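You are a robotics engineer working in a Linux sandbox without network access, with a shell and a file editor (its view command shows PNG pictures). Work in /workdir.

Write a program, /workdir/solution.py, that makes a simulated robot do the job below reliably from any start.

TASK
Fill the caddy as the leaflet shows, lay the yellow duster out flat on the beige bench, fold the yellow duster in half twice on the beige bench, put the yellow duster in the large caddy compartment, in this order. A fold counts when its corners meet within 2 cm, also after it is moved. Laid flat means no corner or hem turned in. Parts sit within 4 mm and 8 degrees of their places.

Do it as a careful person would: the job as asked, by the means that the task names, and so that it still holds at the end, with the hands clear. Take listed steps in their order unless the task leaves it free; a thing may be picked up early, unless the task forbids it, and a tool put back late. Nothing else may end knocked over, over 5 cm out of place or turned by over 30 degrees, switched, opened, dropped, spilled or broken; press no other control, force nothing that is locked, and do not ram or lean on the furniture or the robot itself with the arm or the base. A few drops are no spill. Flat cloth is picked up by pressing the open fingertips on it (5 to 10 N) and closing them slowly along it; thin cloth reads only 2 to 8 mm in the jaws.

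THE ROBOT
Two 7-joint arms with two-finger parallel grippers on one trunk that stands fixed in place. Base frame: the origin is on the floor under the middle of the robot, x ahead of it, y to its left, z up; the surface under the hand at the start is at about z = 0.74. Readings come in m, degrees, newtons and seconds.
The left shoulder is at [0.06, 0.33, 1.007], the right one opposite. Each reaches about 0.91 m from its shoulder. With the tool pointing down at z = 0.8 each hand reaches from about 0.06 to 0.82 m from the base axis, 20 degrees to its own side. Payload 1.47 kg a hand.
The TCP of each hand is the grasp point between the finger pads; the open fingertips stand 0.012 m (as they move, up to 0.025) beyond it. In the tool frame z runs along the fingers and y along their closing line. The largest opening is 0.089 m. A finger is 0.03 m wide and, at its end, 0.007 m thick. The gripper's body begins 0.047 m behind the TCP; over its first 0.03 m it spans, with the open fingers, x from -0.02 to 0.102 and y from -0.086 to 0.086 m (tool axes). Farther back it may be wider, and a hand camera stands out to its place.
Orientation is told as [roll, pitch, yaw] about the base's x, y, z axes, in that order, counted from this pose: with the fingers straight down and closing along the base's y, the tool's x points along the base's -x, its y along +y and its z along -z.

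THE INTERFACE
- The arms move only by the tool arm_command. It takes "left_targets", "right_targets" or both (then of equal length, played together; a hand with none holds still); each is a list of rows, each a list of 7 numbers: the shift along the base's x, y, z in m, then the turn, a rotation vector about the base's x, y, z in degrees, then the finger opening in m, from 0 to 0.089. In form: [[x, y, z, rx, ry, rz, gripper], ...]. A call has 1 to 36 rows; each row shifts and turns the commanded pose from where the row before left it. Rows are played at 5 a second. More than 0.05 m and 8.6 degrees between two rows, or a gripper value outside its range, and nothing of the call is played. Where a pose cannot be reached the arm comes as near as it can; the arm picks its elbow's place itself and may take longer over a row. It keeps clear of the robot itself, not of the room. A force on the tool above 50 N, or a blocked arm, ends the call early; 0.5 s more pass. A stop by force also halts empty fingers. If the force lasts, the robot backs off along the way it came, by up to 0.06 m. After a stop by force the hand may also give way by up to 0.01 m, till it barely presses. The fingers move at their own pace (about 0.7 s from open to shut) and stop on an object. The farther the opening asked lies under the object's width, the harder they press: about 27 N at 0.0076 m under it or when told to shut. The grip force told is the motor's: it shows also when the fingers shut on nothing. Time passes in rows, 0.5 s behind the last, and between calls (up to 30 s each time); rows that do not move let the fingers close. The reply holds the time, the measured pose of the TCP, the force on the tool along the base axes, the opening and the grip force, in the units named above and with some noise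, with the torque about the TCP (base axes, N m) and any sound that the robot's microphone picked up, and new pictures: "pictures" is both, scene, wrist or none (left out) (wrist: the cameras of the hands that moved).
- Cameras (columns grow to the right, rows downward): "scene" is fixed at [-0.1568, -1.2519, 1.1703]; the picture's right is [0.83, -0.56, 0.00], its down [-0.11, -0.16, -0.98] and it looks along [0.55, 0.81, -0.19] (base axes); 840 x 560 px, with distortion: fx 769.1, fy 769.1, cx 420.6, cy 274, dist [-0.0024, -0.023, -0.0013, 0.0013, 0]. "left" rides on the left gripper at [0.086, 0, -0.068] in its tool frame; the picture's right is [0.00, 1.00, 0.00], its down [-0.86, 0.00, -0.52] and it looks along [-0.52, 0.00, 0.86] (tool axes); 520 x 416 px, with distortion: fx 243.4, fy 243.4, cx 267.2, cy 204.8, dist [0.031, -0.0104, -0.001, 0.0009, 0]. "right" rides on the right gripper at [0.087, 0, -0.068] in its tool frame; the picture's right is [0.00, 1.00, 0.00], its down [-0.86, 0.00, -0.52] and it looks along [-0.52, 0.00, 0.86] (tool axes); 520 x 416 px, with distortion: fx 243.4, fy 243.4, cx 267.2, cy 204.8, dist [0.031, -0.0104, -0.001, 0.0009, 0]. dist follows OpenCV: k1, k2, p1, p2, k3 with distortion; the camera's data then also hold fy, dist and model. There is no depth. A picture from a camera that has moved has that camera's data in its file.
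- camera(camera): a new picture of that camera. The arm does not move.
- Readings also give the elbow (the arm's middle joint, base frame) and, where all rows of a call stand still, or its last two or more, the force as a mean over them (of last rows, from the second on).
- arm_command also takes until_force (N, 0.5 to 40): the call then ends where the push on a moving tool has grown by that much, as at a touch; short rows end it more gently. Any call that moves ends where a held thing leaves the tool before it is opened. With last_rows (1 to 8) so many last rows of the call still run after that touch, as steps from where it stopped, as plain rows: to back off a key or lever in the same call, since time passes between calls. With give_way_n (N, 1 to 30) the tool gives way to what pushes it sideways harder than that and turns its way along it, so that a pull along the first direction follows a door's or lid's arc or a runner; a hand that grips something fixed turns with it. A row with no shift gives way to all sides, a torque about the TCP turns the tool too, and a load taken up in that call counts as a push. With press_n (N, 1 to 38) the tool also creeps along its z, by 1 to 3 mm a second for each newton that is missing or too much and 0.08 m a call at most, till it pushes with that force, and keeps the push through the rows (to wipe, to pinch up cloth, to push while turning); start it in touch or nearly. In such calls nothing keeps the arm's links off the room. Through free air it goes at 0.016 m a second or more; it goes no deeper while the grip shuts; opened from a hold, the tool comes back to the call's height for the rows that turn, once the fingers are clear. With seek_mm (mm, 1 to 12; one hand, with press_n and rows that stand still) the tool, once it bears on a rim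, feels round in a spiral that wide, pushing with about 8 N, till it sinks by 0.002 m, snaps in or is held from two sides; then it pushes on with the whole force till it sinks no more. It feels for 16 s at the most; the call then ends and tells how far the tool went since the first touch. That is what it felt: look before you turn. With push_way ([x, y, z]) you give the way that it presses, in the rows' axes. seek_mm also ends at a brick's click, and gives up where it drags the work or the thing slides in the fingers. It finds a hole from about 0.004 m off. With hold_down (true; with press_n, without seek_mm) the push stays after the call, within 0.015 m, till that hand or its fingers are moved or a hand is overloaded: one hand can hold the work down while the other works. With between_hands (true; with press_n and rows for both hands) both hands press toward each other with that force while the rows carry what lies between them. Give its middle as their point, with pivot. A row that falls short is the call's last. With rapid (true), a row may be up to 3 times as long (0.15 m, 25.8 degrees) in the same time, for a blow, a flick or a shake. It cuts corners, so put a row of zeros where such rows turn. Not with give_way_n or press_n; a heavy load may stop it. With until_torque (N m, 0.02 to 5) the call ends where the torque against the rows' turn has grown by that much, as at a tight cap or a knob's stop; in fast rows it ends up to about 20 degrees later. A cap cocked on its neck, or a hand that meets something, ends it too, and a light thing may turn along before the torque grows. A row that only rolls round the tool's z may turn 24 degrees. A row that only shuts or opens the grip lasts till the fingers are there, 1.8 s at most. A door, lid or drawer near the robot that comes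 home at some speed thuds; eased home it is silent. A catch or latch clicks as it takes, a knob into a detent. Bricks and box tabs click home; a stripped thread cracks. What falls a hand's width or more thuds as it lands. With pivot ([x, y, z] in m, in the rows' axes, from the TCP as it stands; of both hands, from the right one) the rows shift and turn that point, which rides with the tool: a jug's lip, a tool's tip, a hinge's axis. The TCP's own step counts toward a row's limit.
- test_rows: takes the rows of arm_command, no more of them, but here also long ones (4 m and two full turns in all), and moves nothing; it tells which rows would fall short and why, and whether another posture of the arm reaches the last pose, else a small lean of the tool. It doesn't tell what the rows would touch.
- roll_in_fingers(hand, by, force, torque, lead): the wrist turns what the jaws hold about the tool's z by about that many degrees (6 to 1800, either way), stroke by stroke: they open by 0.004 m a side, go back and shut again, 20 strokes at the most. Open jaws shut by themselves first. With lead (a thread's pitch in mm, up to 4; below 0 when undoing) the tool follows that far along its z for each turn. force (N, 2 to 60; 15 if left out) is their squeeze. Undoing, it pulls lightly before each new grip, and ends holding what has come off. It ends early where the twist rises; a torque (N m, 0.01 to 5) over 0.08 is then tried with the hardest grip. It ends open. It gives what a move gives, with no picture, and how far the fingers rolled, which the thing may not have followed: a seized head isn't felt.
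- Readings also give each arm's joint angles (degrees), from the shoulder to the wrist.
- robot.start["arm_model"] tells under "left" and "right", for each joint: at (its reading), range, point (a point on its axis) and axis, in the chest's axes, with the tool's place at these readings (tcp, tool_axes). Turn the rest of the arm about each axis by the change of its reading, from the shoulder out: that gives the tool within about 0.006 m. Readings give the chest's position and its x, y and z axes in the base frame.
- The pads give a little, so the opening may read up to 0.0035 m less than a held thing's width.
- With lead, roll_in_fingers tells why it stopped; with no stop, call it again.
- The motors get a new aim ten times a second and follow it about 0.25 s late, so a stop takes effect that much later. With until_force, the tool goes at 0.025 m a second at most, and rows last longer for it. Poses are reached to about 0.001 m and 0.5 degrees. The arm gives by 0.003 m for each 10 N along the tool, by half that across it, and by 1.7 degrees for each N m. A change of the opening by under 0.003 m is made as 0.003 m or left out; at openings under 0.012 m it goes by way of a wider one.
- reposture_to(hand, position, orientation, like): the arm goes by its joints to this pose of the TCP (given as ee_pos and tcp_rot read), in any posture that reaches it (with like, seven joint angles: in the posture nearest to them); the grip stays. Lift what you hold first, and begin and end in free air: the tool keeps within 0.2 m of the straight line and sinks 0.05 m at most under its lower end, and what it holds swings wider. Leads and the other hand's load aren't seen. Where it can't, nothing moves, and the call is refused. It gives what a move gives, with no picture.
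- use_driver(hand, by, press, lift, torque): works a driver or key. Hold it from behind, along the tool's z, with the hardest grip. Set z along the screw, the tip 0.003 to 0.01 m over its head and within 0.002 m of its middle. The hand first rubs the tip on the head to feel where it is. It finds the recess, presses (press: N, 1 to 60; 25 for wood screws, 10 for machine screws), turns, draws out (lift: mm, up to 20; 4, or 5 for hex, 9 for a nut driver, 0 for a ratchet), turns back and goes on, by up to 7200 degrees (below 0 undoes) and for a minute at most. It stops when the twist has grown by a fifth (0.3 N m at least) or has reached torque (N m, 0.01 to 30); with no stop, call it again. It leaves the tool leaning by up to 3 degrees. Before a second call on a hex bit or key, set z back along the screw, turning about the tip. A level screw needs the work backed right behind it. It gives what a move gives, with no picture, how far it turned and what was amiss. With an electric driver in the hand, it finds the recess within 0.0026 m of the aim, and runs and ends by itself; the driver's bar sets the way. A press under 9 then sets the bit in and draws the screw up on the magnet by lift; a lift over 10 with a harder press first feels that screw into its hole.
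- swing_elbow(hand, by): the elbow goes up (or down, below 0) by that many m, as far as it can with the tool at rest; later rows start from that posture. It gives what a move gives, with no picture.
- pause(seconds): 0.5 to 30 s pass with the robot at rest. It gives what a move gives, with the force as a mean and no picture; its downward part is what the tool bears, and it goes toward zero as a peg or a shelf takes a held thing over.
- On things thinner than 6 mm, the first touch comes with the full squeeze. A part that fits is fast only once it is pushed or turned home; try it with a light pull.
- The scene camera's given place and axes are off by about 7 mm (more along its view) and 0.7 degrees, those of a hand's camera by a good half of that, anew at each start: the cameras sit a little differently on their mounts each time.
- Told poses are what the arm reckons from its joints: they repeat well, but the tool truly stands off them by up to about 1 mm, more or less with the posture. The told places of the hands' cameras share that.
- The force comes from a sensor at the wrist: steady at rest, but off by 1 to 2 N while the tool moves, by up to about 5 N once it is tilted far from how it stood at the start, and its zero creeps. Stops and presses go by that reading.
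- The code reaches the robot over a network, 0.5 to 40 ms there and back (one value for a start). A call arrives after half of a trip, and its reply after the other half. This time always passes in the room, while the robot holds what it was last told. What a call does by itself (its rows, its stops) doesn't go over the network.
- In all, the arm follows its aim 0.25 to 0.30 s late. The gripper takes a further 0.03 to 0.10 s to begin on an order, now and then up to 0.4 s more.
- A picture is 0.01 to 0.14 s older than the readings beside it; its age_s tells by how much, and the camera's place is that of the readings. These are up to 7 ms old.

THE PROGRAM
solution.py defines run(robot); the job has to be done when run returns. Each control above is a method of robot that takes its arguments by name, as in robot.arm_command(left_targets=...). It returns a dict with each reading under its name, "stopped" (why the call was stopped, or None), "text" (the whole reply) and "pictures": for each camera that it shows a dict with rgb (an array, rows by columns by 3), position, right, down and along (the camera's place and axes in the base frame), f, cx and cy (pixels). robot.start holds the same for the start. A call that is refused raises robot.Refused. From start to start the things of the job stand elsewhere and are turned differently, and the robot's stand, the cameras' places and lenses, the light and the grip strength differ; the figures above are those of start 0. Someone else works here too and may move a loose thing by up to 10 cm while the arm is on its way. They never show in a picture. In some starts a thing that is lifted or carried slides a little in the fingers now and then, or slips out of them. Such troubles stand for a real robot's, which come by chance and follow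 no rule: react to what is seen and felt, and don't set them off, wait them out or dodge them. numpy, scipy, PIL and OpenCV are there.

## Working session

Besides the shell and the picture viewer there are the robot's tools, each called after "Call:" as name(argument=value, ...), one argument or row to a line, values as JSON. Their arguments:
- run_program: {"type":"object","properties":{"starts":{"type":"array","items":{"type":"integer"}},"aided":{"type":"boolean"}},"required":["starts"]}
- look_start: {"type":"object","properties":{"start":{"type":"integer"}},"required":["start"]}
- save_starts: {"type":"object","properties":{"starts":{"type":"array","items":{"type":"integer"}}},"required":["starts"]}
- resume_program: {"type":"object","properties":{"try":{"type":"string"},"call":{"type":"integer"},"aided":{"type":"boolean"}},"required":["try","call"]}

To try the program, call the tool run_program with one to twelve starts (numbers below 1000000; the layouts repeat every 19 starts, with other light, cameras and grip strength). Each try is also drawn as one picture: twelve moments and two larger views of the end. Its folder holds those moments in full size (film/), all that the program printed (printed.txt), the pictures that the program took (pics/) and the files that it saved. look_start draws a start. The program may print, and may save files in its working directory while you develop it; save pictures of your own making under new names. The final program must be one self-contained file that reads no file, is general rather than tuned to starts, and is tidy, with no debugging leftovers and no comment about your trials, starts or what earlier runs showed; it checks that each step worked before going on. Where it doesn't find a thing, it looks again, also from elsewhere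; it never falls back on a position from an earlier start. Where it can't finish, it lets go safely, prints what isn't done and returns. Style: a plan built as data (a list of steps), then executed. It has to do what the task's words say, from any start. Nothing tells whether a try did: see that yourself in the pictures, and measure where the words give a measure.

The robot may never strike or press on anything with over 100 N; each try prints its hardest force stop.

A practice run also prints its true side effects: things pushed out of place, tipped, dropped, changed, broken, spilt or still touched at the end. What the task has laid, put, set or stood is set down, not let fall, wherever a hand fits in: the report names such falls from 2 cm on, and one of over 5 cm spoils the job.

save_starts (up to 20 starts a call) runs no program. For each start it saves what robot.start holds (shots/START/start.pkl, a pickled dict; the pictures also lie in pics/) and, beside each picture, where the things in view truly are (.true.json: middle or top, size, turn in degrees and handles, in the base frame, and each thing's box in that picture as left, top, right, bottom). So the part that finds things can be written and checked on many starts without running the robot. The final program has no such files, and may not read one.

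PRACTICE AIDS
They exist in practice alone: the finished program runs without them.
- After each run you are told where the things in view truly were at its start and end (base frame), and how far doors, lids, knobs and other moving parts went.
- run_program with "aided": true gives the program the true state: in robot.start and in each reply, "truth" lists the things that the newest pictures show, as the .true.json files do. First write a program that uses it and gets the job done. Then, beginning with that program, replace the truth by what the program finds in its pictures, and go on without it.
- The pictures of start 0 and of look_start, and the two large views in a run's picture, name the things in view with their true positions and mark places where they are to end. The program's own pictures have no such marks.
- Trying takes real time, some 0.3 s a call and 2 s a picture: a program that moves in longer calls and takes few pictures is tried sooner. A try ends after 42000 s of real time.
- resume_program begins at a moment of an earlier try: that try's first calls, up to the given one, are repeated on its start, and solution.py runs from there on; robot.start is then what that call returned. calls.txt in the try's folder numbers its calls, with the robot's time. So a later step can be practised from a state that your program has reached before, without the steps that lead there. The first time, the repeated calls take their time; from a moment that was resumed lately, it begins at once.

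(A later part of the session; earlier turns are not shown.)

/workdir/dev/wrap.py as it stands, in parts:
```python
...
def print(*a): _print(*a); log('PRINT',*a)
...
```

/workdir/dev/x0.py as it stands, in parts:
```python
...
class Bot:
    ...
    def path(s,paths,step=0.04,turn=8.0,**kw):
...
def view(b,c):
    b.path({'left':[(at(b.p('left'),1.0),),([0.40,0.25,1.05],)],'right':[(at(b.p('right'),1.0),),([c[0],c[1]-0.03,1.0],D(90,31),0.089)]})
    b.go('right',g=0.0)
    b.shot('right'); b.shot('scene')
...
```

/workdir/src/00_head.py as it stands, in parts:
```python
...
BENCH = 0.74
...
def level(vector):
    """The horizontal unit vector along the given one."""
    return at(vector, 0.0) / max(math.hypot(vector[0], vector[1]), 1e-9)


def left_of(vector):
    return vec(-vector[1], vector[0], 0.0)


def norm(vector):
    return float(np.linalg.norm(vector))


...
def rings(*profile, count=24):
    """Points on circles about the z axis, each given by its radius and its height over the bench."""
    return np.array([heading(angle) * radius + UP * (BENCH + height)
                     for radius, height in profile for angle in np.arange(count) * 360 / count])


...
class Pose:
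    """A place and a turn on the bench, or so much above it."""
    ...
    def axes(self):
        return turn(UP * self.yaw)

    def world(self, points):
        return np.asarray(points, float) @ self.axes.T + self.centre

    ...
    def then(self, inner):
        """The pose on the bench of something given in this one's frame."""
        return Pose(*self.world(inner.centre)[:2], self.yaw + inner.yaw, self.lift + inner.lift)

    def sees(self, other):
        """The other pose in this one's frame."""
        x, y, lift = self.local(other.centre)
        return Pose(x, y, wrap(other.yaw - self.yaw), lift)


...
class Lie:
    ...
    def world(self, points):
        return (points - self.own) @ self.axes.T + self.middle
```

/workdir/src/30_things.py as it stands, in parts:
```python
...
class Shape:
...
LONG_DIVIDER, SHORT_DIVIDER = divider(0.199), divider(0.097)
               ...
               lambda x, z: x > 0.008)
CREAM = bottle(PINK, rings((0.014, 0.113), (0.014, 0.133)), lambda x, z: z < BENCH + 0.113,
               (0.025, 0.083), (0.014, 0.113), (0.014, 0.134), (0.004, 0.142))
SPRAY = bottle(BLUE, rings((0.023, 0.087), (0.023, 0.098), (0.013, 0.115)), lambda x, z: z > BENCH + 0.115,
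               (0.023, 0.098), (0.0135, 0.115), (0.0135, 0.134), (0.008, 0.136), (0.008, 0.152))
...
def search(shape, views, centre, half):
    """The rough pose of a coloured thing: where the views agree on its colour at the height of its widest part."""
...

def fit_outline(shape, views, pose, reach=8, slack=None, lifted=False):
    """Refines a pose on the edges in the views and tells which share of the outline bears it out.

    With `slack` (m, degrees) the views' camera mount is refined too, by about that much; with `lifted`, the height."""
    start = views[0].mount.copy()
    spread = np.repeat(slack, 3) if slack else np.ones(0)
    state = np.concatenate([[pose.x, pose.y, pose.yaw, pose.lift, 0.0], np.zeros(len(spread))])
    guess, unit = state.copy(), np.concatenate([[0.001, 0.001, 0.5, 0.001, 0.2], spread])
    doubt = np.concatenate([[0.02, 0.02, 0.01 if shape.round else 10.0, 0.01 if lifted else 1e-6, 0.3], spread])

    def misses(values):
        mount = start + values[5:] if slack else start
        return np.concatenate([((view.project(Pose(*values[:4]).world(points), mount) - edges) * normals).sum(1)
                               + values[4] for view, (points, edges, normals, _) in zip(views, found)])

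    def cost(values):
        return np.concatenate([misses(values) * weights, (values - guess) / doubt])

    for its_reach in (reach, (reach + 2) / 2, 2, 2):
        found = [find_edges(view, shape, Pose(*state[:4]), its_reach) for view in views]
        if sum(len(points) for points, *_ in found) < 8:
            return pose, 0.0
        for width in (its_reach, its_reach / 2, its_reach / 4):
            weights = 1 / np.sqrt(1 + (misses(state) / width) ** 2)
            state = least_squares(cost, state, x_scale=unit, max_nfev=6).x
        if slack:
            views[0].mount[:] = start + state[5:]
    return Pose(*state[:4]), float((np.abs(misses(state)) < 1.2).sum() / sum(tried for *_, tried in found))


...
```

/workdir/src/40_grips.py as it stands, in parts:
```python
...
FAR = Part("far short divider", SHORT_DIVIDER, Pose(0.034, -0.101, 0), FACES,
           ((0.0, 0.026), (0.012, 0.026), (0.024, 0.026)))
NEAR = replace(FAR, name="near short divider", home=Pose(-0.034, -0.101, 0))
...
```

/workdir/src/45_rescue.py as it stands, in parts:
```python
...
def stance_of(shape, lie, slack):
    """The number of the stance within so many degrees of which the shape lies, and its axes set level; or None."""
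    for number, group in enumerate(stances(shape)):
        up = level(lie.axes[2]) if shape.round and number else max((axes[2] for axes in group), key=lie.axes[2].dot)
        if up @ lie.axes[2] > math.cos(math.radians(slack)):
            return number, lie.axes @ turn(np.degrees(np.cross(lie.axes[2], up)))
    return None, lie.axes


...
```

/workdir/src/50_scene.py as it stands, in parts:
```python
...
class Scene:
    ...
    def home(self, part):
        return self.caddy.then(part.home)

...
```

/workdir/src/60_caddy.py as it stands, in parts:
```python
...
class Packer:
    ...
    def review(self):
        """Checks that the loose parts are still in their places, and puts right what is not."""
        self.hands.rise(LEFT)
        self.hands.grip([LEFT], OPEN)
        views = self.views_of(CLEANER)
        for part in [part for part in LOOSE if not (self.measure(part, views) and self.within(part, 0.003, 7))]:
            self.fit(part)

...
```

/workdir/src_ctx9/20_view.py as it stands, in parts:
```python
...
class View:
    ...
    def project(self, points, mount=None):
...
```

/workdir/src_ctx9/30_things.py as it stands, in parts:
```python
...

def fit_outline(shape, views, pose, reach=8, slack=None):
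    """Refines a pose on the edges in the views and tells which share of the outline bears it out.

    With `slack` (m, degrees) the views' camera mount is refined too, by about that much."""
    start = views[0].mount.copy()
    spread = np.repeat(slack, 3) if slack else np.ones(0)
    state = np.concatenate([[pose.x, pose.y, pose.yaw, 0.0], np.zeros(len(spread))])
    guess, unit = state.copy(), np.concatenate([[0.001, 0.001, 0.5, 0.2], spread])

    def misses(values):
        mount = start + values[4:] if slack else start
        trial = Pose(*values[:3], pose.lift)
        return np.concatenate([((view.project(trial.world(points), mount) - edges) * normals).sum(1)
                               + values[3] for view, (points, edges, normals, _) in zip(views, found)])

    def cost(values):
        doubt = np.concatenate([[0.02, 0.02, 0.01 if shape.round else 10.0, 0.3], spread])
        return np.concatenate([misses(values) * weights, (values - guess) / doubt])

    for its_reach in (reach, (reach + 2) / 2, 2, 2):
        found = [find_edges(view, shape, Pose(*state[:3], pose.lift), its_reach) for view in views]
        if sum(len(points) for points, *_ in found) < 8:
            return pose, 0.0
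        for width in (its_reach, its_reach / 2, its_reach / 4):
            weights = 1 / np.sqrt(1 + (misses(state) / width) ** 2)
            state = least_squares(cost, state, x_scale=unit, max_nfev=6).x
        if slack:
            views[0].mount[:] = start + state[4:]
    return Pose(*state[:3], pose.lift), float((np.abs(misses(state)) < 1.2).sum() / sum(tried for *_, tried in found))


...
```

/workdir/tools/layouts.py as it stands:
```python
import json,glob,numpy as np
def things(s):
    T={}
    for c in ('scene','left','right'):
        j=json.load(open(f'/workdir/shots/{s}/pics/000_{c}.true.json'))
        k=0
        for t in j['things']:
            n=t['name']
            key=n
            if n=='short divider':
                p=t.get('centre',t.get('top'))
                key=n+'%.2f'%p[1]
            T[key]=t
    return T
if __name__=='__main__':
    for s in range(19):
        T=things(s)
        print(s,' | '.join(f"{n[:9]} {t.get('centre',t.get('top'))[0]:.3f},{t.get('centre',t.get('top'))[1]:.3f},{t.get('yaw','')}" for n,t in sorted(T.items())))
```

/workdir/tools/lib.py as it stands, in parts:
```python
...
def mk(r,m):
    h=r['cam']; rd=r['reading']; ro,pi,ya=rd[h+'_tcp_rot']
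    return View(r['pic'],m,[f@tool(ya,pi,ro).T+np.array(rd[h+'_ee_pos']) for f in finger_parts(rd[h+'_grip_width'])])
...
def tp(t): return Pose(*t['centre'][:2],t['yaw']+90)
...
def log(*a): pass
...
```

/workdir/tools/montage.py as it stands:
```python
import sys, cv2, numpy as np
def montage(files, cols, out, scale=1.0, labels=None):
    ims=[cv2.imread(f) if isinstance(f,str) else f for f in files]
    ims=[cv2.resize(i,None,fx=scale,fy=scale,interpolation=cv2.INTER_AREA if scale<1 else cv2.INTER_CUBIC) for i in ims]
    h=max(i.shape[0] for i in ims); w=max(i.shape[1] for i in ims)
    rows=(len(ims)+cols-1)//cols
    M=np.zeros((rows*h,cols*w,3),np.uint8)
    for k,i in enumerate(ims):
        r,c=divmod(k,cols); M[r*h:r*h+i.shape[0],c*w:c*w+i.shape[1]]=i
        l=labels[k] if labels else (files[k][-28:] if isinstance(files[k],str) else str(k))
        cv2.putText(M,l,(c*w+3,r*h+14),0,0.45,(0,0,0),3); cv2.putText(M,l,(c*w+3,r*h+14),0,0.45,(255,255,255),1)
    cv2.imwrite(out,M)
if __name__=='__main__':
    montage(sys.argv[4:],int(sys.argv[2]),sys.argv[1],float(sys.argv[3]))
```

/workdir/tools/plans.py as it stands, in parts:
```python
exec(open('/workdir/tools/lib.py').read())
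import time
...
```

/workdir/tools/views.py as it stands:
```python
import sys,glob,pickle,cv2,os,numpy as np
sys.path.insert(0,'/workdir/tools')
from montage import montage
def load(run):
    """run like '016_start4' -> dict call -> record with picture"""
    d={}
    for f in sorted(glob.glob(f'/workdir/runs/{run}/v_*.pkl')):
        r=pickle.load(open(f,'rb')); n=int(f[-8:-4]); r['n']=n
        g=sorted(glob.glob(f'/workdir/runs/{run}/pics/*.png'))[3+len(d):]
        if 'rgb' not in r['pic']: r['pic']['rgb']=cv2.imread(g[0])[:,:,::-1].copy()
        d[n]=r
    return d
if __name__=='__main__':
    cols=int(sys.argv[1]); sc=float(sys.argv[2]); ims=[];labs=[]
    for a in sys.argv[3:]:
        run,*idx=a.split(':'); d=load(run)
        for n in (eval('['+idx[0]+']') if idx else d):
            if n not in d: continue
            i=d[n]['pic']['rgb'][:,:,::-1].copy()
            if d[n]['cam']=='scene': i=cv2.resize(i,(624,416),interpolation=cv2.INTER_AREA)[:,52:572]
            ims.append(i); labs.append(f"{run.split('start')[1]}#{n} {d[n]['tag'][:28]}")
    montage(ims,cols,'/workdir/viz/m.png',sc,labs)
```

View /workdir/viz/m.png

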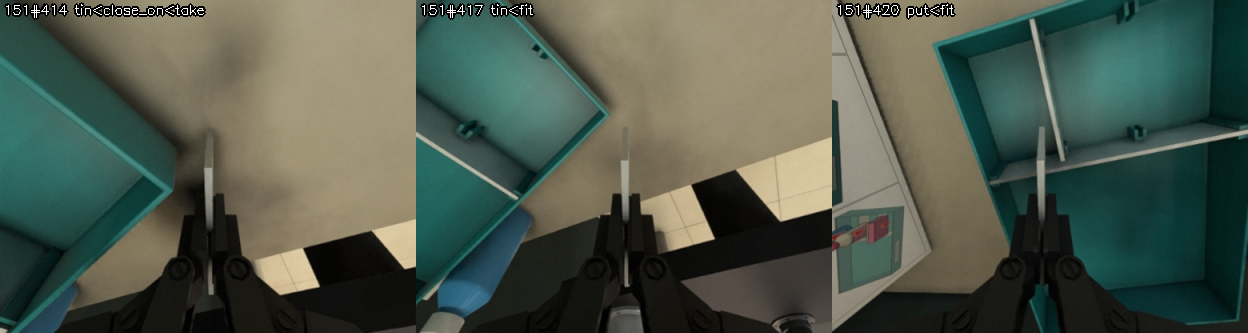

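```bash
cd /workdir && python - <<'E'
import pickle,glob
for n in (24,331,414,420,445):
    r=pickle.load(open(f'runs/066_start151/v_{n:04d}.pkl','rb'))
    print(n,[(t['name'][:9],[round(c,3) for c in t['centre']],t.get('tilt')) for t in r['truth'] if t['name'][:4] not in('yell','leaf','beig')])
E
python tools/views.py 3 0.8 066_start151:420,445,407
```

```text
Traceback (most recent call last):
  File "<stdin>", line 4, in <module>
KeyError: 'centre'
```

View /workdir/viz/m.png

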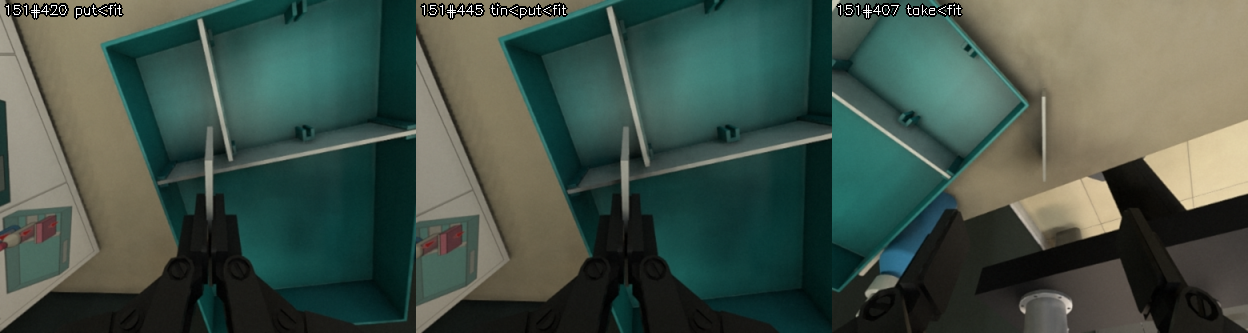

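```bash
cd /workdir && python - <<'E'
import pickle,glob
last=None
for f in sorted(glob.glob('runs/066_start151/v_*.pkl'))[:125]:
    r=pickle.load(open(f,'rb'))
    c=[(t['centre'],t['yaw'],t.get('tilt')) for t in r['truth'] if t['name']=='caddy']
    if c and c!=last: print(f[-8:-4],r['tag'],c); last=c
E
awk '/STUDY near short divider at \[0.626 0.287/{f=1} f' runs/066_start151/log.txt | grep -vE 'camera' | sed -n '2,16p' | sed 's/j\[[^]]*\]//'| cut -c1-170
```

```text
0006 look_from<survey [([0.66, 0.4, 0.765], -88.0, 0)]
0098 tin<release<put [([0.661, 0.4, 0.765], -88.0, 0)]
0178 tin<close_on<take [([0.66, 0.4, 0.765], -88.0, 0)]
0192 tin<release<put [([0.661, 0.398, 0.765], -88.0, 0)]
0216 tin<fit [([0.66, 0.398, 0.765], -88.0, 0)]
0227 tin<release<put [([0.661, 0.395, 0.765], -88.0, 0)]
0262 tin<release<put [([0.661, 0.392, 0.765], -88.0, 0)]
0331 tin<rescue<fit [([0.657, 0.392, 0.765], -88.0, 0)]
0338 look_from<look_around<hunt [([0.654, 0.39, 0.765], -87.0, 0)]
0374 tin<rescue<fit [([0.653, 0.39, 0.765], -87.0, 0)]
0377 tin<rescue<fit [([0.652, 0.389, 0.845], -87.0, 9)]
0381 tin<set_down<rescue [([0.56, 0.319, 0.796], -73.0, 12)]
0417 tin<fit [([0.56, 0.319, 0.797], -73.0, 12)]
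0445 tin<put<fit [([0.559, 0.314, 0.796], -72.0, 12)]
0517 tin<put<fit [([0.559, 0.312, 0.795], -72.0, 12)]
RESCUE near short divider Jaws(width=0.003, approach=0.024, shut=0.0) [0.     0.     0.7445] (93.33300627376587, array([10.6031,  6.8359,  0.    ])) (array([0.465 , 0.145
  #369 519s/483 grip<reach_for<rescue l:[0.5552 0.3358 0.9578] [ 0.1  0. -34.2] F[0.6 0.1 0.6] T[-0.03 0.1 -0.01] w0.0236 
  #370 524s/487 travel<come_down_to<reach_for l:[0.6344 0.2741 0.9523] [ 6.3 -10.9 92.7] F[0.4 0. 0.6] T[-0.03 0.06 0.01] w0.0236 
  #371 526s/487 come_down_to<reach_for<rescue l:[0.6352 0.2743 0.8485] [ 6.3 -11.  92.8] F[0.6 0. 1.1] T[-0.05 0.07 0.02] w0.0236 
  #372 532s/491 reach_for<rescue<fit l:[0.6283 0.2826 0.799 ] [ 6.3 -10.9 92.8] F[ 0.5 -0.1 0.7] T[-0.01 0.07 0.01] w0.0236 
REACH -0.0005 None
  #373 534s/493 grip<rescue<fit l:[0.6282 0.2826 0.7991] [ 6. -10.9 92.7] F[-0.2 -0.1 0.9] T[ 0.  -0.09 -0.04] w0.0027 
INHAND near short divider gripped [-3.2 -0.6  2.7] yaw -1 tilt 12 w 0.0027 25.1 BIG
  #375 535s/496 lift_off<rescue<fit l:[0.6278 0.2818 0.829 ] [ 6.4 -11.  92.7] F[ 0.7 -0.1 -3.6] T[-0.4  0.2  0.02] w0.003 
  #376 536s/497 lift_off<rescue<fit l:[0.628 0.2823 0.8883] [ 6.5 -11.1 92.7] F[ 0.4 -0.2 -4.7] T[-0.42 0.18 0.01] w0.003 
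INHAND near short divider lifted [-3.6  0.1  2.1] yaw -1 tilt 13 w 0.003 25.0 BIG
  #378 538s/501 travel<rescue<fit l:[0.4647 0.1462 0.8731] [ -0.1  0. 155.5] F[ 0.7 -0.2 0.4] T[ 0.02 0.11 -0.01] w0.0027 
  #379 539s/502 lower<set_down<rescue l:[0.4652 0.1464 0.873 ] [ -0.1  0. 155.5] F[0.7 0. 0.2] T[-0.01 0.11 -0.01] w0.0027 
  #380 546s/510 lower<set_down<rescue l:[0.4655 0.1452 0.7848] [ -0.1  0. 155.5] F[ 0.5 -0.2 0.8] T[0.  0.05 0. ] w0.0027  stopped in row 35 (left hand): the force on the
INHAND near short divider down [-3.  -0.6  2.3] yaw 0 tilt 0 w 0.0027 24.9 BIG
```

```bash
cd /workdir && grep -H "left the tool" runs/0*/log.txt | grep -vE "drop|pinch|fold|carry|slide|sheet|spread|lay|stow|draw" | sed 's/j\[[^]]*\]//; s/runs\///; s/\/log.txt//' | sed -E 's/F\[.*w/ w/' | cut -c1-140 | awk '{k=$1; sub(/^[0-9]+_/,"",k); if(!s[k $4]++) print}' | head -30; grep -hE "lift_off" runs/066_start154/log.txt | sed -E 's/.*F(\[[^]]*\]).*w(0.[0-9]*).*/\1 \2/' | tail -8
```

```text
022_start5:  #121 170s/153 grip<take<fit l:[0.4846 0.3227 0.8066] [ 0.3 -0.1 107.3]  w the measured one
022_start8:  #102 146s/140 take<fit l:[0.5774 0.4735 0.9729] [ 0.  -0.1 -90.6]  w the measured one
023_start16:  #119 174s/135 travel<fit l:[0.4076 0.6677 0.9822] [ -0.2  0.2 128.7]  w the measured one
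023_start2:  #122 176s/137 grip<take<fit l:[0.424 0.4713 0.8015] [ -0.1  0.1 -116.8]  w the measured one
023_start2:  #123 177s/138 take<fit l:[0.4237 0.4708 0.8314] [ -0.1  0.2 -116.8]  w the measured one
023_start8:  #63 92s/74 travel<fit l:[0.725 0.3149 0.916 ] [ 0.  0.1 135.4]  w the measured one
038_start1:  #17 198s/41 rise l:[ 0.3347 -0.0969 0.8104] [ 0.1  0.1 179.8]  w the measured one
051_start1:  #38 166s/92  l:[0.3694 0.0419 0.7811] [  0.  -0.1 -135.4]  w the measured one
058_start29:  #167 242s/203 take<fit<execute l:[0.5227 0.607 1.027 ] [ -0.1 -0.2 -37.2]  w the measured one
062_start105:  #41 50s/47 put<fit<execute l:[0.71  0.3808 0.8864] [ 0.  0. 178.]  w the measured one
065_start141:  #105 134s/137 travel<fit l:[0.5971 0.4575 0.8767] [  0.1  -0.1 -113.2]  w the measured one
066_start150:  #71 92s/84 lift_off<take<fit l:[0.3792 0.2946 0.8397] [ 0.  0.1 90.3]  w the measured one
066_start151:  #333 463s/439 lift_off<rescue<fit l:[0.6286 0.285 0.836 ] [ -4.4 10.5 -87.6]  w the measured one
066_start151:  #706 965s/920 travel<fit l:[0.5733 0.2195 0.8799] [ -0.5 -0.2 117.1]  w the measured one
066_start152:  #501 782s/663 grip<rescue<fit l:[0.5413 0.1879 0.8124] [ 7.2 -7.2 87.8]  w the measured one
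066_start153:  #241 431s/378 grip<rescue<fit l:[0.4308 0.228 0.7677] [-3.8 -0.6 94.6]  w the measured one
066_start153:  #331 577s/505 lift_off<rescue<fit l:[0.4364 0.2051 0.7952] [-2.9 0.2 98.5]  w the measured one
066_start155:  #190 282s/251 lift_off<rescue<fit l:[0.5821 0.3666 0.7935] [-5.8 1.7 93.3]  w the measured one
[ 0.2 0.4 -2.3] 0.0257
[ 0.2 0.3 -2.4] 0.0257
[ 0.6 0.2 -1.6] 0.0443
[ 0.5 0.2 -2.2] 0.0443
[ 0.7 0.2 -1.1] 0.0443
[ 1.1 0.2 -1.3] 0.0443
[-0.2 0.2 -2.3] 0.0257
[-0.2 0.5 -2.4] 0.0257
```

```bash
cd /workdir && awk '/FITTED cream/{f=1} f' runs/066_start153/log.txt | grep -E 'follow|PLAN|PRINT|STUDY|camera.*(take|label)' | sed -n '1,22p' | cut -c1-130; python tools/views.py 4 0.6 066_start153:753,756,759,761,799,802,805,807
```

```text
  #753 camera left look_from<look_at<read_label
follow glass spray 1 0.48 (264.5,347.2,-0.00) (2.5,0.8,57.00)
  #756 camera left look_from<look_at<read_label
follow glass spray 1 0.73 (266.7,348.6,-81.00) (0.6,0.2,138.00)
  #759 camera left take<drop
follow glass spray 1 0.48 (264.4,344.9,59.00) (4.0,-0.6,-2.00)
  #761 camera left take<drop
follow glass spray 1 0.34 (263.6,343.2,59.00) (5.9,-0.5,-2.00)
follow sponge 6 0.99 (486.1,312.1,-0.13,z3) (0.9,-0.1,0.13)
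follow cream cleaner 6 0.57 (553.9,313.4,1.05,z3) (0.1,0.6,-0.05)
STUDY glass spray at [0.265 0.347 0.818] err [-2.5 -0.7  2.4] tilt 2/0
follow glass spray 11 0.57 (266.9,347.5,-77.08,z2) (-0.4,0.2,134.08)
  #799 camera left look_from<look_at<read_label
follow glass spray 1 0.44 (258.4,346.2,-77.08,z2) (0.2,8.8,134.08)
  #802 camera left look_from<look_at<read_label
follow glass spray 1 0.74 (266.9,347.2,-76.00,z2) (-0.7,0.2,133.00)
PLAN glass spray (266.9,347.2,58.00,z2) (622.1,313.6,0.03,z3) 0.15 [ 0.0031 -0.0008  0.8815] (165.0, array([2.5882, 9.6593, 0.    
  #805 camera left take<fit
follow glass spray 1 0.61 (264.7,345.1,58.00,z2) (3.7,-0.4,-1.00)
  #807 camera left take<fit
follow glass spray 1 0.39 (263.8,344.3,58.00,z2) (4.9,-0.8,-1.00)
PRINT Looking again: the glass spray is not where it was.
```

View /workdir/viz/m.png

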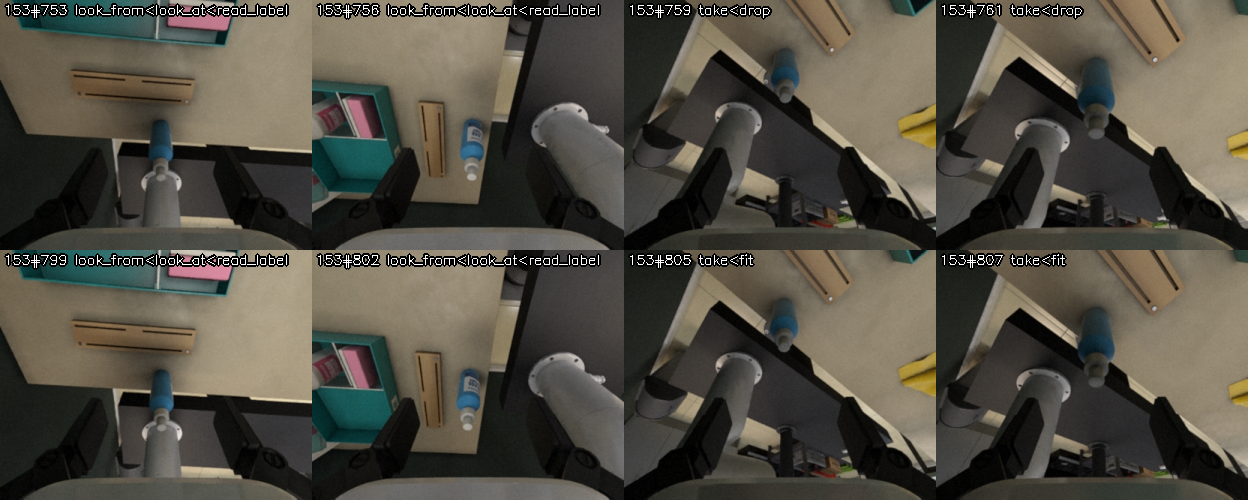

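```bash
cd /workdir && cat tools/lib.py; sed -n 1,40p tools/loc.py
```

```text
import glob,sys,pickle,json
for _f in sorted(glob.glob('/workdir/src/*.py')): exec(compile(open(_f).read(),_f,'exec'))
sys.path.insert(0,'/workdir/tools')
from montage import montage
from views import load
from layouts import things as layout
np.set_printoptions(precision=4,suppress=True,linewidth=180)
def u8(rgb,gain=1.0): return np.clip(np.asarray(rgb)[...,::-1]*gain,0,255).astype(np.uint8).copy()
def show(ims,cols=3,scale=1.0,labs=None): montage(ims,cols,'/workdir/viz/m.png',scale,labs or [str(i) for i in range(len(ims))])
def mk(r,m):
    h=r['cam']; rd=r['reading']; ro,pi,ya=rd[h+'_tcp_rot']
    return View(r['pic'],m,[f@tool(ya,pi,ro).T+np.array(rd[h+'_ee_pos']) for f in finger_parts(rd[h+'_grip_width'])])
def err(p,t): return f"({(p.x-t['centre'][0])*1000:.1f},{(p.y-t['centre'][1])*1000:.1f},{wrap(p.yaw-t['yaw']-90):.1f})" if p else None
def tp(t): return Pose(*t['centre'][:2],t['yaw']+90)
def history(run,names=None):
    """prints the changes of the true poses over a run"""
    last={}
    for n,r in load(run).items():
        k=0
        for t in r['truth'] or []:
            nm=t['name']
            if nm=='short divider': nm+=str(k); k+=1
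            if 'centre' not in t or nm in('yellow duster',) or (names and nm not in names): continue
            v=(t['centre'],t.get('yaw'),t.get('tilt'))
            if last.get(nm)!=v: print(n,r['tag'][:24],nm,*v)
            last[nm]=v
def log(*a): pass
terr=tlie=lambda *a:''
"""loc.py regex_of_runs regex_of_parts : the locator on the drop data"""
import time
_main=__name__=='__main__'; __name__='x'
exec(open('/workdir/tools/drops.py').read())
PARTS={p.name:p for p in DIVIDERS+LOOSE}
TN={'long divider':LONG,'pink sponge':PAD,'cream cleaner bottle':CLEANER,'glass spray bottle':SPRAYER}
class FakeHands:
    def __init__(s,rack):
        exec(open('/workdir/dev/arm.py').read(),globals())
        s.arm={h:Arm(h,ARM[h],vec(0,0,1.0072)) for h in HANDS}; s.wall=rack.y+0.28
    wall_gap=Hands.wall_gap; posture=Hands.posture; route=Hands.route
def truths(c):
    T={}
    for r in c['recs']:
        k=0
        for t in r['truth']:
            n=t['name']
            if n=='short divider': n+=str(k); k+=1
            T[n]=t
    return T
def scene_of(c):
    """scene with the other parts as the program would know them, and the true entry of the dropped one"""
    S=Scene(FakeHands(c['rack'])); S.caddy,S.rack=c['caddy'],c['rack']; part=PARTS[c['name']]; T=truths(c); mine=None
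    sh=[T[n] for n in ('short divider0','short divider1') if n in T]
    if part.shape is SHORT_DIVIDER:
        home=lambda t:min(norm((t['centre']-p.centre)[:2]) for p in ([S.home(FAR)] if part is NEAR else [S.rack.then(q) for q in RACK_PLACES[1:]]))+t['tilt']/1000
        sh.sort(key=home); mine=sh[-1]; S.where[FAR if part is NEAR else NEAR]=tp(sh[0])
    else:
        for p,t in zip((FAR,NEAR),sh):
            if t['tilt']<5: S.where[p]=tp(t)
    others=[]
    for n,p in TN.items():
        if n not in T: continue
        t=T[n]
        if p is part: mine=t
        elif t['tilt']<5 and t['centre'][2]>0.7: S.where[p]=replace(tp(t),lift=t['foot_top_z'][0]-p.shape.foot)
        else: others.append(p)
    return S,part,mine,others
def draw(view,pts,col=(0,0,255)):
    im=u8(view.rgb); 
```

```bash
cd /workdir && cat > tools/bott.py <<'E'
"""single and multi view fits of standing bottles with other outlines"""
exec(open('/workdir/tools/lib.py').read())
import re,os
def data():
    if os.path.exists('/tmp/bott.pkl'): return pickle.load(open('/tmp/bott.pkl','rb'))
    out=[]
    for d in sorted(glob.glob('/workdir/runs/06[2-6]_*')):
        L=open(d+'/log.txt').read(); m=re.search(r'MOUNT (\[.*?\])',L)
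        if not m: continue
        mount=np.array(eval(m.group(1))); run=os.path.basename(d)
        fs=sorted(glob.glob(d+'/v_*.pkl')); pics=sorted(glob.glob(d+'/pics/*.png'))[3:]
        tags=dict((int(a),b) for a,b in re.findall(r'#(\d+) camera \w+ (\S*)',L))
        rest=L
        for f,pic in zip(fs,pics):
            n=int(f[-8:-4]); tag=tags[n]
            if not re.search('label|take|views_of',tag) or tag.startswith('tin'): continue
            nxt=re.search(r'#%d camera.*\n(?:  #.*\n)*(?:follow|label|SITS) (\S+)'%n,L)
            who=nxt and {'glass':'glass spray bottle','cream':'cream cleaner bottle'}.get(nxt.group(1))
            if not who: continue
            r=pickle.load(open(f,'rb')); t=[t for t in r['truth'] if t['name']==who]
            if not t or t[0]['tilt']>1: continue
            if 'rgb' not in r['pic']: r['pic']['rgb']=cv2.imread(pic)[:,:,::-1].copy()
            r['pic']['rgb']=np.uint8(r['pic']['rgb']); out.append((run,n,tag,who,t[0],r,mount))
    pickle.dump(out,open('/tmp/bott.pkl','wb')); return out
D=data(); rng=np.random.default_rng(0)
def test(shape,who,name):
    for kind in ('label','take','views_of'):
        E=[];S=[]
        for run,n,tag,w,t,r,m in D:
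            if w!=who or kind not in tag: continue
            v=mk(r,m); true=replace(tp(t),lift=max(t['foot_top_z'][0]-BENCH,0))
            p,s=fit_outline(shape,[v],replace(true,x=true.x+rng.normal()*0.002,y=true.y+rng.normal()*0.002),8 if kind!='take' else 5)
            d=level(true.centre-v.eye); e=(p.centre-true.centre)*1000; E.append((e@d,e@left_of(d))); S.append(s)
        E=np.array(E); 
        if len(E): print(name,kind,len(E),'depth mean %.1f p90 %.1f max %.1f lat p90 %.1f max %.1f'%(E[:,0].mean(),np.percentile(abs(E[:,0]),90),abs(E[:,0]).max(),np.percentile(abs(E[:,1]),90),abs(E[:,1]).max()),'support',np.round(np.percentile(S,[0,10,50]),2))
if __name__=='__main__':
    test(CREAM,'cream cleaner bottle','cream')
    for name,o in dict(now=((0.023,0.087),(0.023,0.098),(0.013,0.115)),foot=((0.023,0.002),(0.023,0.098),(0.013,0.115)),mid=((0.023,0.05),(0.023,0.098),(0.013,0.115))).items():
        test(replace(SPRAY,outline=rings(*o)),'glass spray bottle',name)
E
python tools/bott.py
```

```text
cream label 16 depth mean 2.5 p90 3.0 max 3.1 lat p90 1.0 max 1.3 support [0.74 0.91 0.99]
cream take 8 depth mean 1.1 p90 2.1 max 2.5 lat p90 0.5 max 0.7 support [0.5  0.63 0.88]
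now label 22 depth mean 2.8 p90 7.4 max 10.3 lat p90 1.0 max 1.3 support [0.36 0.43 0.6 ]
now take 20 depth mean 2.5 p90 4.2 max 5.7 lat p90 0.8 max 1.3 support [0.3  0.34 0.55]
foot label 22 depth mean 1.4 p90 2.1 max 2.3 lat p90 0.6 max 0.8 support [0.69 0.73 0.82]
foot take 20 depth mean 1.0 p90 1.4 max 2.0 lat p90 0.6 max 0.9 support [0.43 0.47 0.53]
mid label 22 depth mean 2.1 p90 3.4 max 3.7 lat p90 0.6 max 0.9 support [0.5  0.55 0.59]
mid take 20 depth mean 0.9 p90 1.9 max 5.2 lat p90 0.7 max 1.0 support [0.3  0.37 0.52]
```

```bash
cd /workdir && sed -i "s/06\[2-6\]_\*/0[56]*_*/; s/'label|take|views_of'/'label|take|close_ups'/; s/('label','take','views_of')/('label','take','close_ups')/" tools/bott.py && sed -i 's/t\[0\]\[.tilt.\]>1: continue/t[0]["tilt"]>1: continue\n            if not r.get("reading"): continue/; s/t=\[t for t in r\[.truth.\] if/t=[t for t in r["truth"] or [] if/' tools/bott.py && rm /tmp/bott.pkl && cat > /tmp/a.py <<'E'
__name__='x'
exec(open('/workdir/tools/bott.py').read())
print(len(D), D[0][4])
for name,o in dict(now=((0.014,0.113),(0.014,0.133)),up=((0.014,0.115),(0.014,0.135)),up2=((0.014,0.116),(0.014,0.136),(0.004,0.142))).items():
    test(replace(CREAM,outline=rings(*o)),'cream cleaner bottle','cream '+name)
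for name,o in dict(foot=((0.023,0.002),(0.023,0.098),(0.013,0.115)),foot0=((0.023,0.0),(0.023,0.1),(0.013,0.117)),foot4=((0.023,0.004),(0.023,0.1),(0.013,0.117))).items():
    test(replace(SPRAY,outline=rings(*o)),'glass spray bottle',name)
E
python /tmp/a.py
```

```text
88 {'name': 'cream cleaner bottle', 'centre': [0.281, 0.456, 0.811], 'size': [0.05, 0.046, 0.142], 'yaw': 11.0, 'tilt': 0, 'foot_top_z': [0.74, 0.882]}
cream now label 16 depth mean 2.5 p90 3.0 max 3.1 lat p90 1.0 max 1.3 support [0.74 0.91 0.99]
cream now take 8 depth mean 1.1 p90 2.1 max 2.5 lat p90 0.5 max 0.7 support [0.5  0.63 0.88]
cream now close_ups 12 depth mean 2.1 p90 2.8 max 3.0 lat p90 0.6 max 0.8 support [0.47 0.61 0.97]
cream up label 16 depth mean 0.6 p90 1.1 max 1.7 lat p90 1.0 max 1.3 support [0.68 0.79 0.95]
cream up take 8 depth mean 0.8 p90 1.6 max 1.9 lat p90 0.5 max 0.7 support [0.42 0.51 0.75]
cream up close_ups 12 depth mean 0.2 p90 1.4 max 1.5 lat p90 0.7 max 0.8 support [0.37 0.53 0.89]
cream up2 label 16 depth mean -0.3 p90 0.9 max 1.0 lat p90 1.0 max 1.3 support [0.63 0.7  0.91]
cream up2 take 8 depth mean -0.0 p90 1.3 max 1.9 lat p90 0.9 max 1.2 support [0.42 0.42 0.67]
cream up2 close_ups 12 depth mean -0.6 p90 1.7 max 2.6 lat p90 0.6 max 0.8 support [0.37 0.48 0.76]
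foot label 22 depth mean 1.4 p90 2.1 max 2.3 lat p90 0.6 max 0.8 support [0.69 0.73 0.82]
foot take 20 depth mean 1.0 p90 1.4 max 2.1 lat p90 0.6 max 0.9 support [0.43 0.47 0.53]
foot close_ups 10 depth mean 1.6 p90 2.5 max 2.8 lat p90 0.7 max 0.7 support [0.33 0.36 0.5 ]
foot0 label 22 depth mean 1.2 p90 1.9 max 2.1 lat p90 0.6 max 1.0 support [0.7  0.72 0.83]
foot0 take 20 depth mean 0.6 p90 1.1 max 1.3 lat p90 0.6 max 0.9 support [0.41 0.46 0.53]
foot0 close_ups 10 depth mean 0.8 p90 1.4 max 1.4 lat p90 0.8 max 0.9 support [0.31 0.35 0.47]
foot4 label 22 depth mean -0.2 p90 0.8 max 1.1 lat p90 0.6 max 0.9 support [0.69 0.74 0.82]
foot4 take 20 depth mean 0.4 p90 0.7 max 6.7 lat p90 0.7 max 4.9 support [0.05 0.45 0.53]
foot4 close_ups 10 depth mean 0.1 p90 0.9 max 1.0 lat p90 0.7 max 0.7 support [0.32 0.35 0.49]
```

```bash
cd /workdir && python - <<'E'
import re
p='src/30_things.py'; s=open(p).read()
s=s.replace("rings((0.014, 0.113), (0.014, 0.133)), lambda","rings((0.014, 0.1155), (0.014, 0.1355)), lambda")
s=s.replace("rings((0.023, 0.087), (0.023, 0.098), (0.013, 0.115)), lambda","rings((0.023, 0.002), (0.023, 0.1), (0.013, 0.117)), lambda")
s=s.replace("reach=8, slack=None, lifted=False):","reach=8, slack=None):")
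s=s.replace("by about that much; with `lifted`, the height.\"\"\"","by about that much.\"\"\"")
s=s.replace("[[pose.x, pose.y, pose.yaw, pose.lift, 0.0], np","[[pose.x, pose.y, pose.yaw, 0.0], np")
s=s.replace("[[0.001, 0.001, 0.5, 0.001, 0.2], spread]","[[0.001, 0.001, 0.5, 0.2], spread]")
s=s.replace("10.0, 0.01 if lifted else 1e-6, 0.3], spread]","10.0, 0.3], spread]")
s=s.replace("""        mount = start + values[5:] if slack else start
        return np.concatenate([((view.project(Pose(*values[:4]).world(points), mount) - edges) * normals).sum(1)
                               + values[4] for view,""","""        mount, tried = start + values[4:] if slack else start, Pose(*values[:3], pose.lift)
        return np.concatenate([((view.project(tried.world(points), mount) - edges) * normals).sum(1) + values[3]
                               for view,""")
s=s.replace("Pose(*state[:4]), its_reach)","Pose(*state[:3], pose.lift), its_reach)")
s=s.replace("start + state[5:]","start + state[4:]")
s=s.replace("    return Pose(*state[:4]), float((np.abs(misses(state)) < 1.2).sum() / sum(tried for *_, tried in found))","    support = (np.abs(misses(state)) < 1.2).sum() / sum(tried for *_, tried in found)\n    return Pose(*state[:3], pose.lift), float(support)")
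open(p,'w').write(s)
p='src/45_rescue.py'; s=open(p).read()
s=s.replace("np.cross(lie.axes[2], up)))","np.cross(up, lie.axes[2])))")
open(p,'w').write(s)
E
cat > /tmp/a.py <<'E'
exec(open('/workdir/tools/lib.py').read())
import re,itertools
def go(run,calls,shape,start):
    L=open(f'/workdir/runs/{run}/log.txt').read(); m=np.array(eval(re.search(r'MOUNT (\[.*?\])',L).group(1)))
    d=load(run); V=[mk(d[n],m) for n in calls]
    c=[t for t in d[calls[0]]['truth'] if t['name']=='caddy'][0]; home=tp(c).then(start)
    print(run,[(t['centre'],t['tilt']) for t in d[calls[0]]['truth'] if t['name']=='short divider'])
    for k in (2,3,len(V)):
        R=[fit_outline(shape,list(vs),home,8) for vs in itertools.combinations(V,k)]
        print(k,[(round(s,2),round(norm(home.sees(p).centre)*1000,1)) for p,s in R][:10])
go('066_start151',[313,316,319,322,325],SHORT_DIVIDER,NEAR.home)
go('066_start151',[313,316,319,322,325],SHORT_DIVIDER,FAR.home)
go('066_start154',[90,93],SHORT_DIVIDER,FAR.home)
E
python /tmp/a.py
```

```text
066_start151 [([0.629, 0.293, 0.777], 12), ([0.698, 0.292, 0.766], 0)]
2 [(0.5, 9.4), (0.42, 10.7), (0.66, 11.5), (0.58, 11.1), (0.58, 8.6), (0.51, 3.0), (0.52, 3.1), (0.42, 10.6), (0.46, 10.4), (0.95, 5.3)]
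3 [(0.41, 9.0), (0.33, 9.5), (0.34, 9.0), (0.31, 10.8), (0.31, 10.6), (0.72, 11.2), (0.39, 9.0), (0.38, 8.7), (0.68, 5.3), (0.65, 10.7)]
5 [(0.24, 9.1)]
066_start151 [([0.629, 0.293, 0.777], 12), ([0.698, 0.292, 0.766], 0)]
2 [(0.99, 1.0), (1.0, 1.1), (1.0, 1.1), (1.0, 1.1), (1.0, 0.8), (1.0, 1.2), (1.0, 1.0), (1.0, 0.6), (0.92, 8.1), (1.0, 0.6)]
3 [(0.99, 0.8), (0.99, 0.9), (0.99, 0.8), (1.0, 0.9), (1.0, 0.9), (0.99, 0.8), (1.0, 0.9), (1.0, 0.6), (1.0, 0.9), (1.0, 0.5)]
5 [(1.0, 0.7)]
066_start154 [([0.529, 0.526, 0.765], 1), ([0.704, 0.359, 0.766], 2)]
2 [(1.0, 0.9)]
3 []
2 [(1.0, 0.9)]
```

```bash
cd /workdir && cat runs/06[2-6]_*/log.txt | grep '^follow' | python -c "
import sys,re,collections,numpy as np
D=collections.defaultdict(list)
for l in sys.stdin:
    m=re.match(r'follow (.*?) (\d+) ([\d.]+) \(.*?\) \(([-\d.]+),([-\d.]+)',l)
    if m: D[m[1].replace('far ','').replace('near ',''),min(int(m[2]),4),np.hypot(float(m[4]),float(m[5]))<4].append(float(m[3]))
for k in sorted(D): print(k,len(D[k]),np.round(np.percentile(D[k],[0,5,25,50,100]),2))
"; grep -h SITS runs/066_*/log.txt | grep -v divider | cut -c1-100 | head -20
```

```text
('cream cleaner', 1, np.True_) 24 [0.5  0.63 0.84 0.95 1.  ]
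('cream cleaner', 3, np.True_) 5 [0.47 0.48 0.52 0.53 0.64]
('cream cleaner', 4, np.True_) 56 [0.57 0.63 0.79 0.88 1.  ]
('glass spray', 1, np.False_) 11 [0.33 0.34 0.34 0.39 0.48]
('glass spray', 1, np.True_) 31 [0.39 0.44 0.55 0.62 0.84]
('glass spray', 2, np.True_) 2 [0.57 0.57 0.57 0.57 0.57]
('glass spray', 3, np.True_) 5 [0.41 0.41 0.43 0.52 0.59]
('glass spray', 4, np.True_) 54 [0.46 0.48 0.57 0.68 0.75]
('long divider', 1, np.True_) 16 [0.88 0.9  1.   1.   1.  ]
('long divider', 3, np.True_) 6 [1. 1. 1. 1. 1.]
('long divider', 4, np.True_) 3 [1. 1. 1. 1. 1.]
('short divider', 1, np.False_) 4 [0.92 0.92 0.92 0.92 0.92]
('short divider', 1, np.True_) 44 [0.92 0.97 0.98 1.   1.  ]
('short divider', 2, np.False_) 7 [0.95 0.95 0.96 0.96 0.96]
('short divider', 2, np.True_) 3 [0.96 0.96 0.98 1.   1.  ]
('short divider', 3, np.True_) 5 [0.99 0.99 0.99 0.99 1.  ]
('short divider', 4, np.True_) 8 [0.99 0.99 1.   1.   1.  ]
('sponge', 1, np.True_) 10 [0.88 0.89 0.94 0.96 1.  ]
('sponge', 3, np.True_) 3 [0.98 0.98 0.98 0.99 0.99]
('sponge', 4, np.False_) 1 [0.04 0.04 0.04 0.04 0.04]
('sponge', 4, np.True_) 48 [0.71 0.87 0.89 0.9  1.  ]
SITS sponge (-2.0,-1.7,-0.02) true (-1.0,-1.5,0.00)
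SITS cream cleaner (1.1,0.1,-1.20) true (0.3,0.3,-1.00)
SITS glass spray (0.9,-1.1,-1.18) true (0.4,-0.9,-2.00)
SITS sponge (0.0,-1.4,-0.17) true (0.8,-1.7,0.00)
SITS cream cleaner (-4.2,-6.3,1.04) true (-4.0,-6.7,2.00)
SITS cream cleaner (-0.2,1.3,1.03) true (0.0,0.3,1.00)
SITS glass spray (-1.0,-1.3,-1.02) true (-1.8,-0.7,-1.00)
SITS sponge (-1.2,-0.3,0.30) true (-0.2,-0.7,0.00)
SITS cream cleaner (1.3,0.6,2.01) true (1.0,0.3,1.00)
SITS glass spray (-2.4,-1.8,6.98) true (-3.8,-1.7,7.00)
SITS glass spray (0.5,-0.3,-0.05) true (-0.8,0.3,1.00)
```

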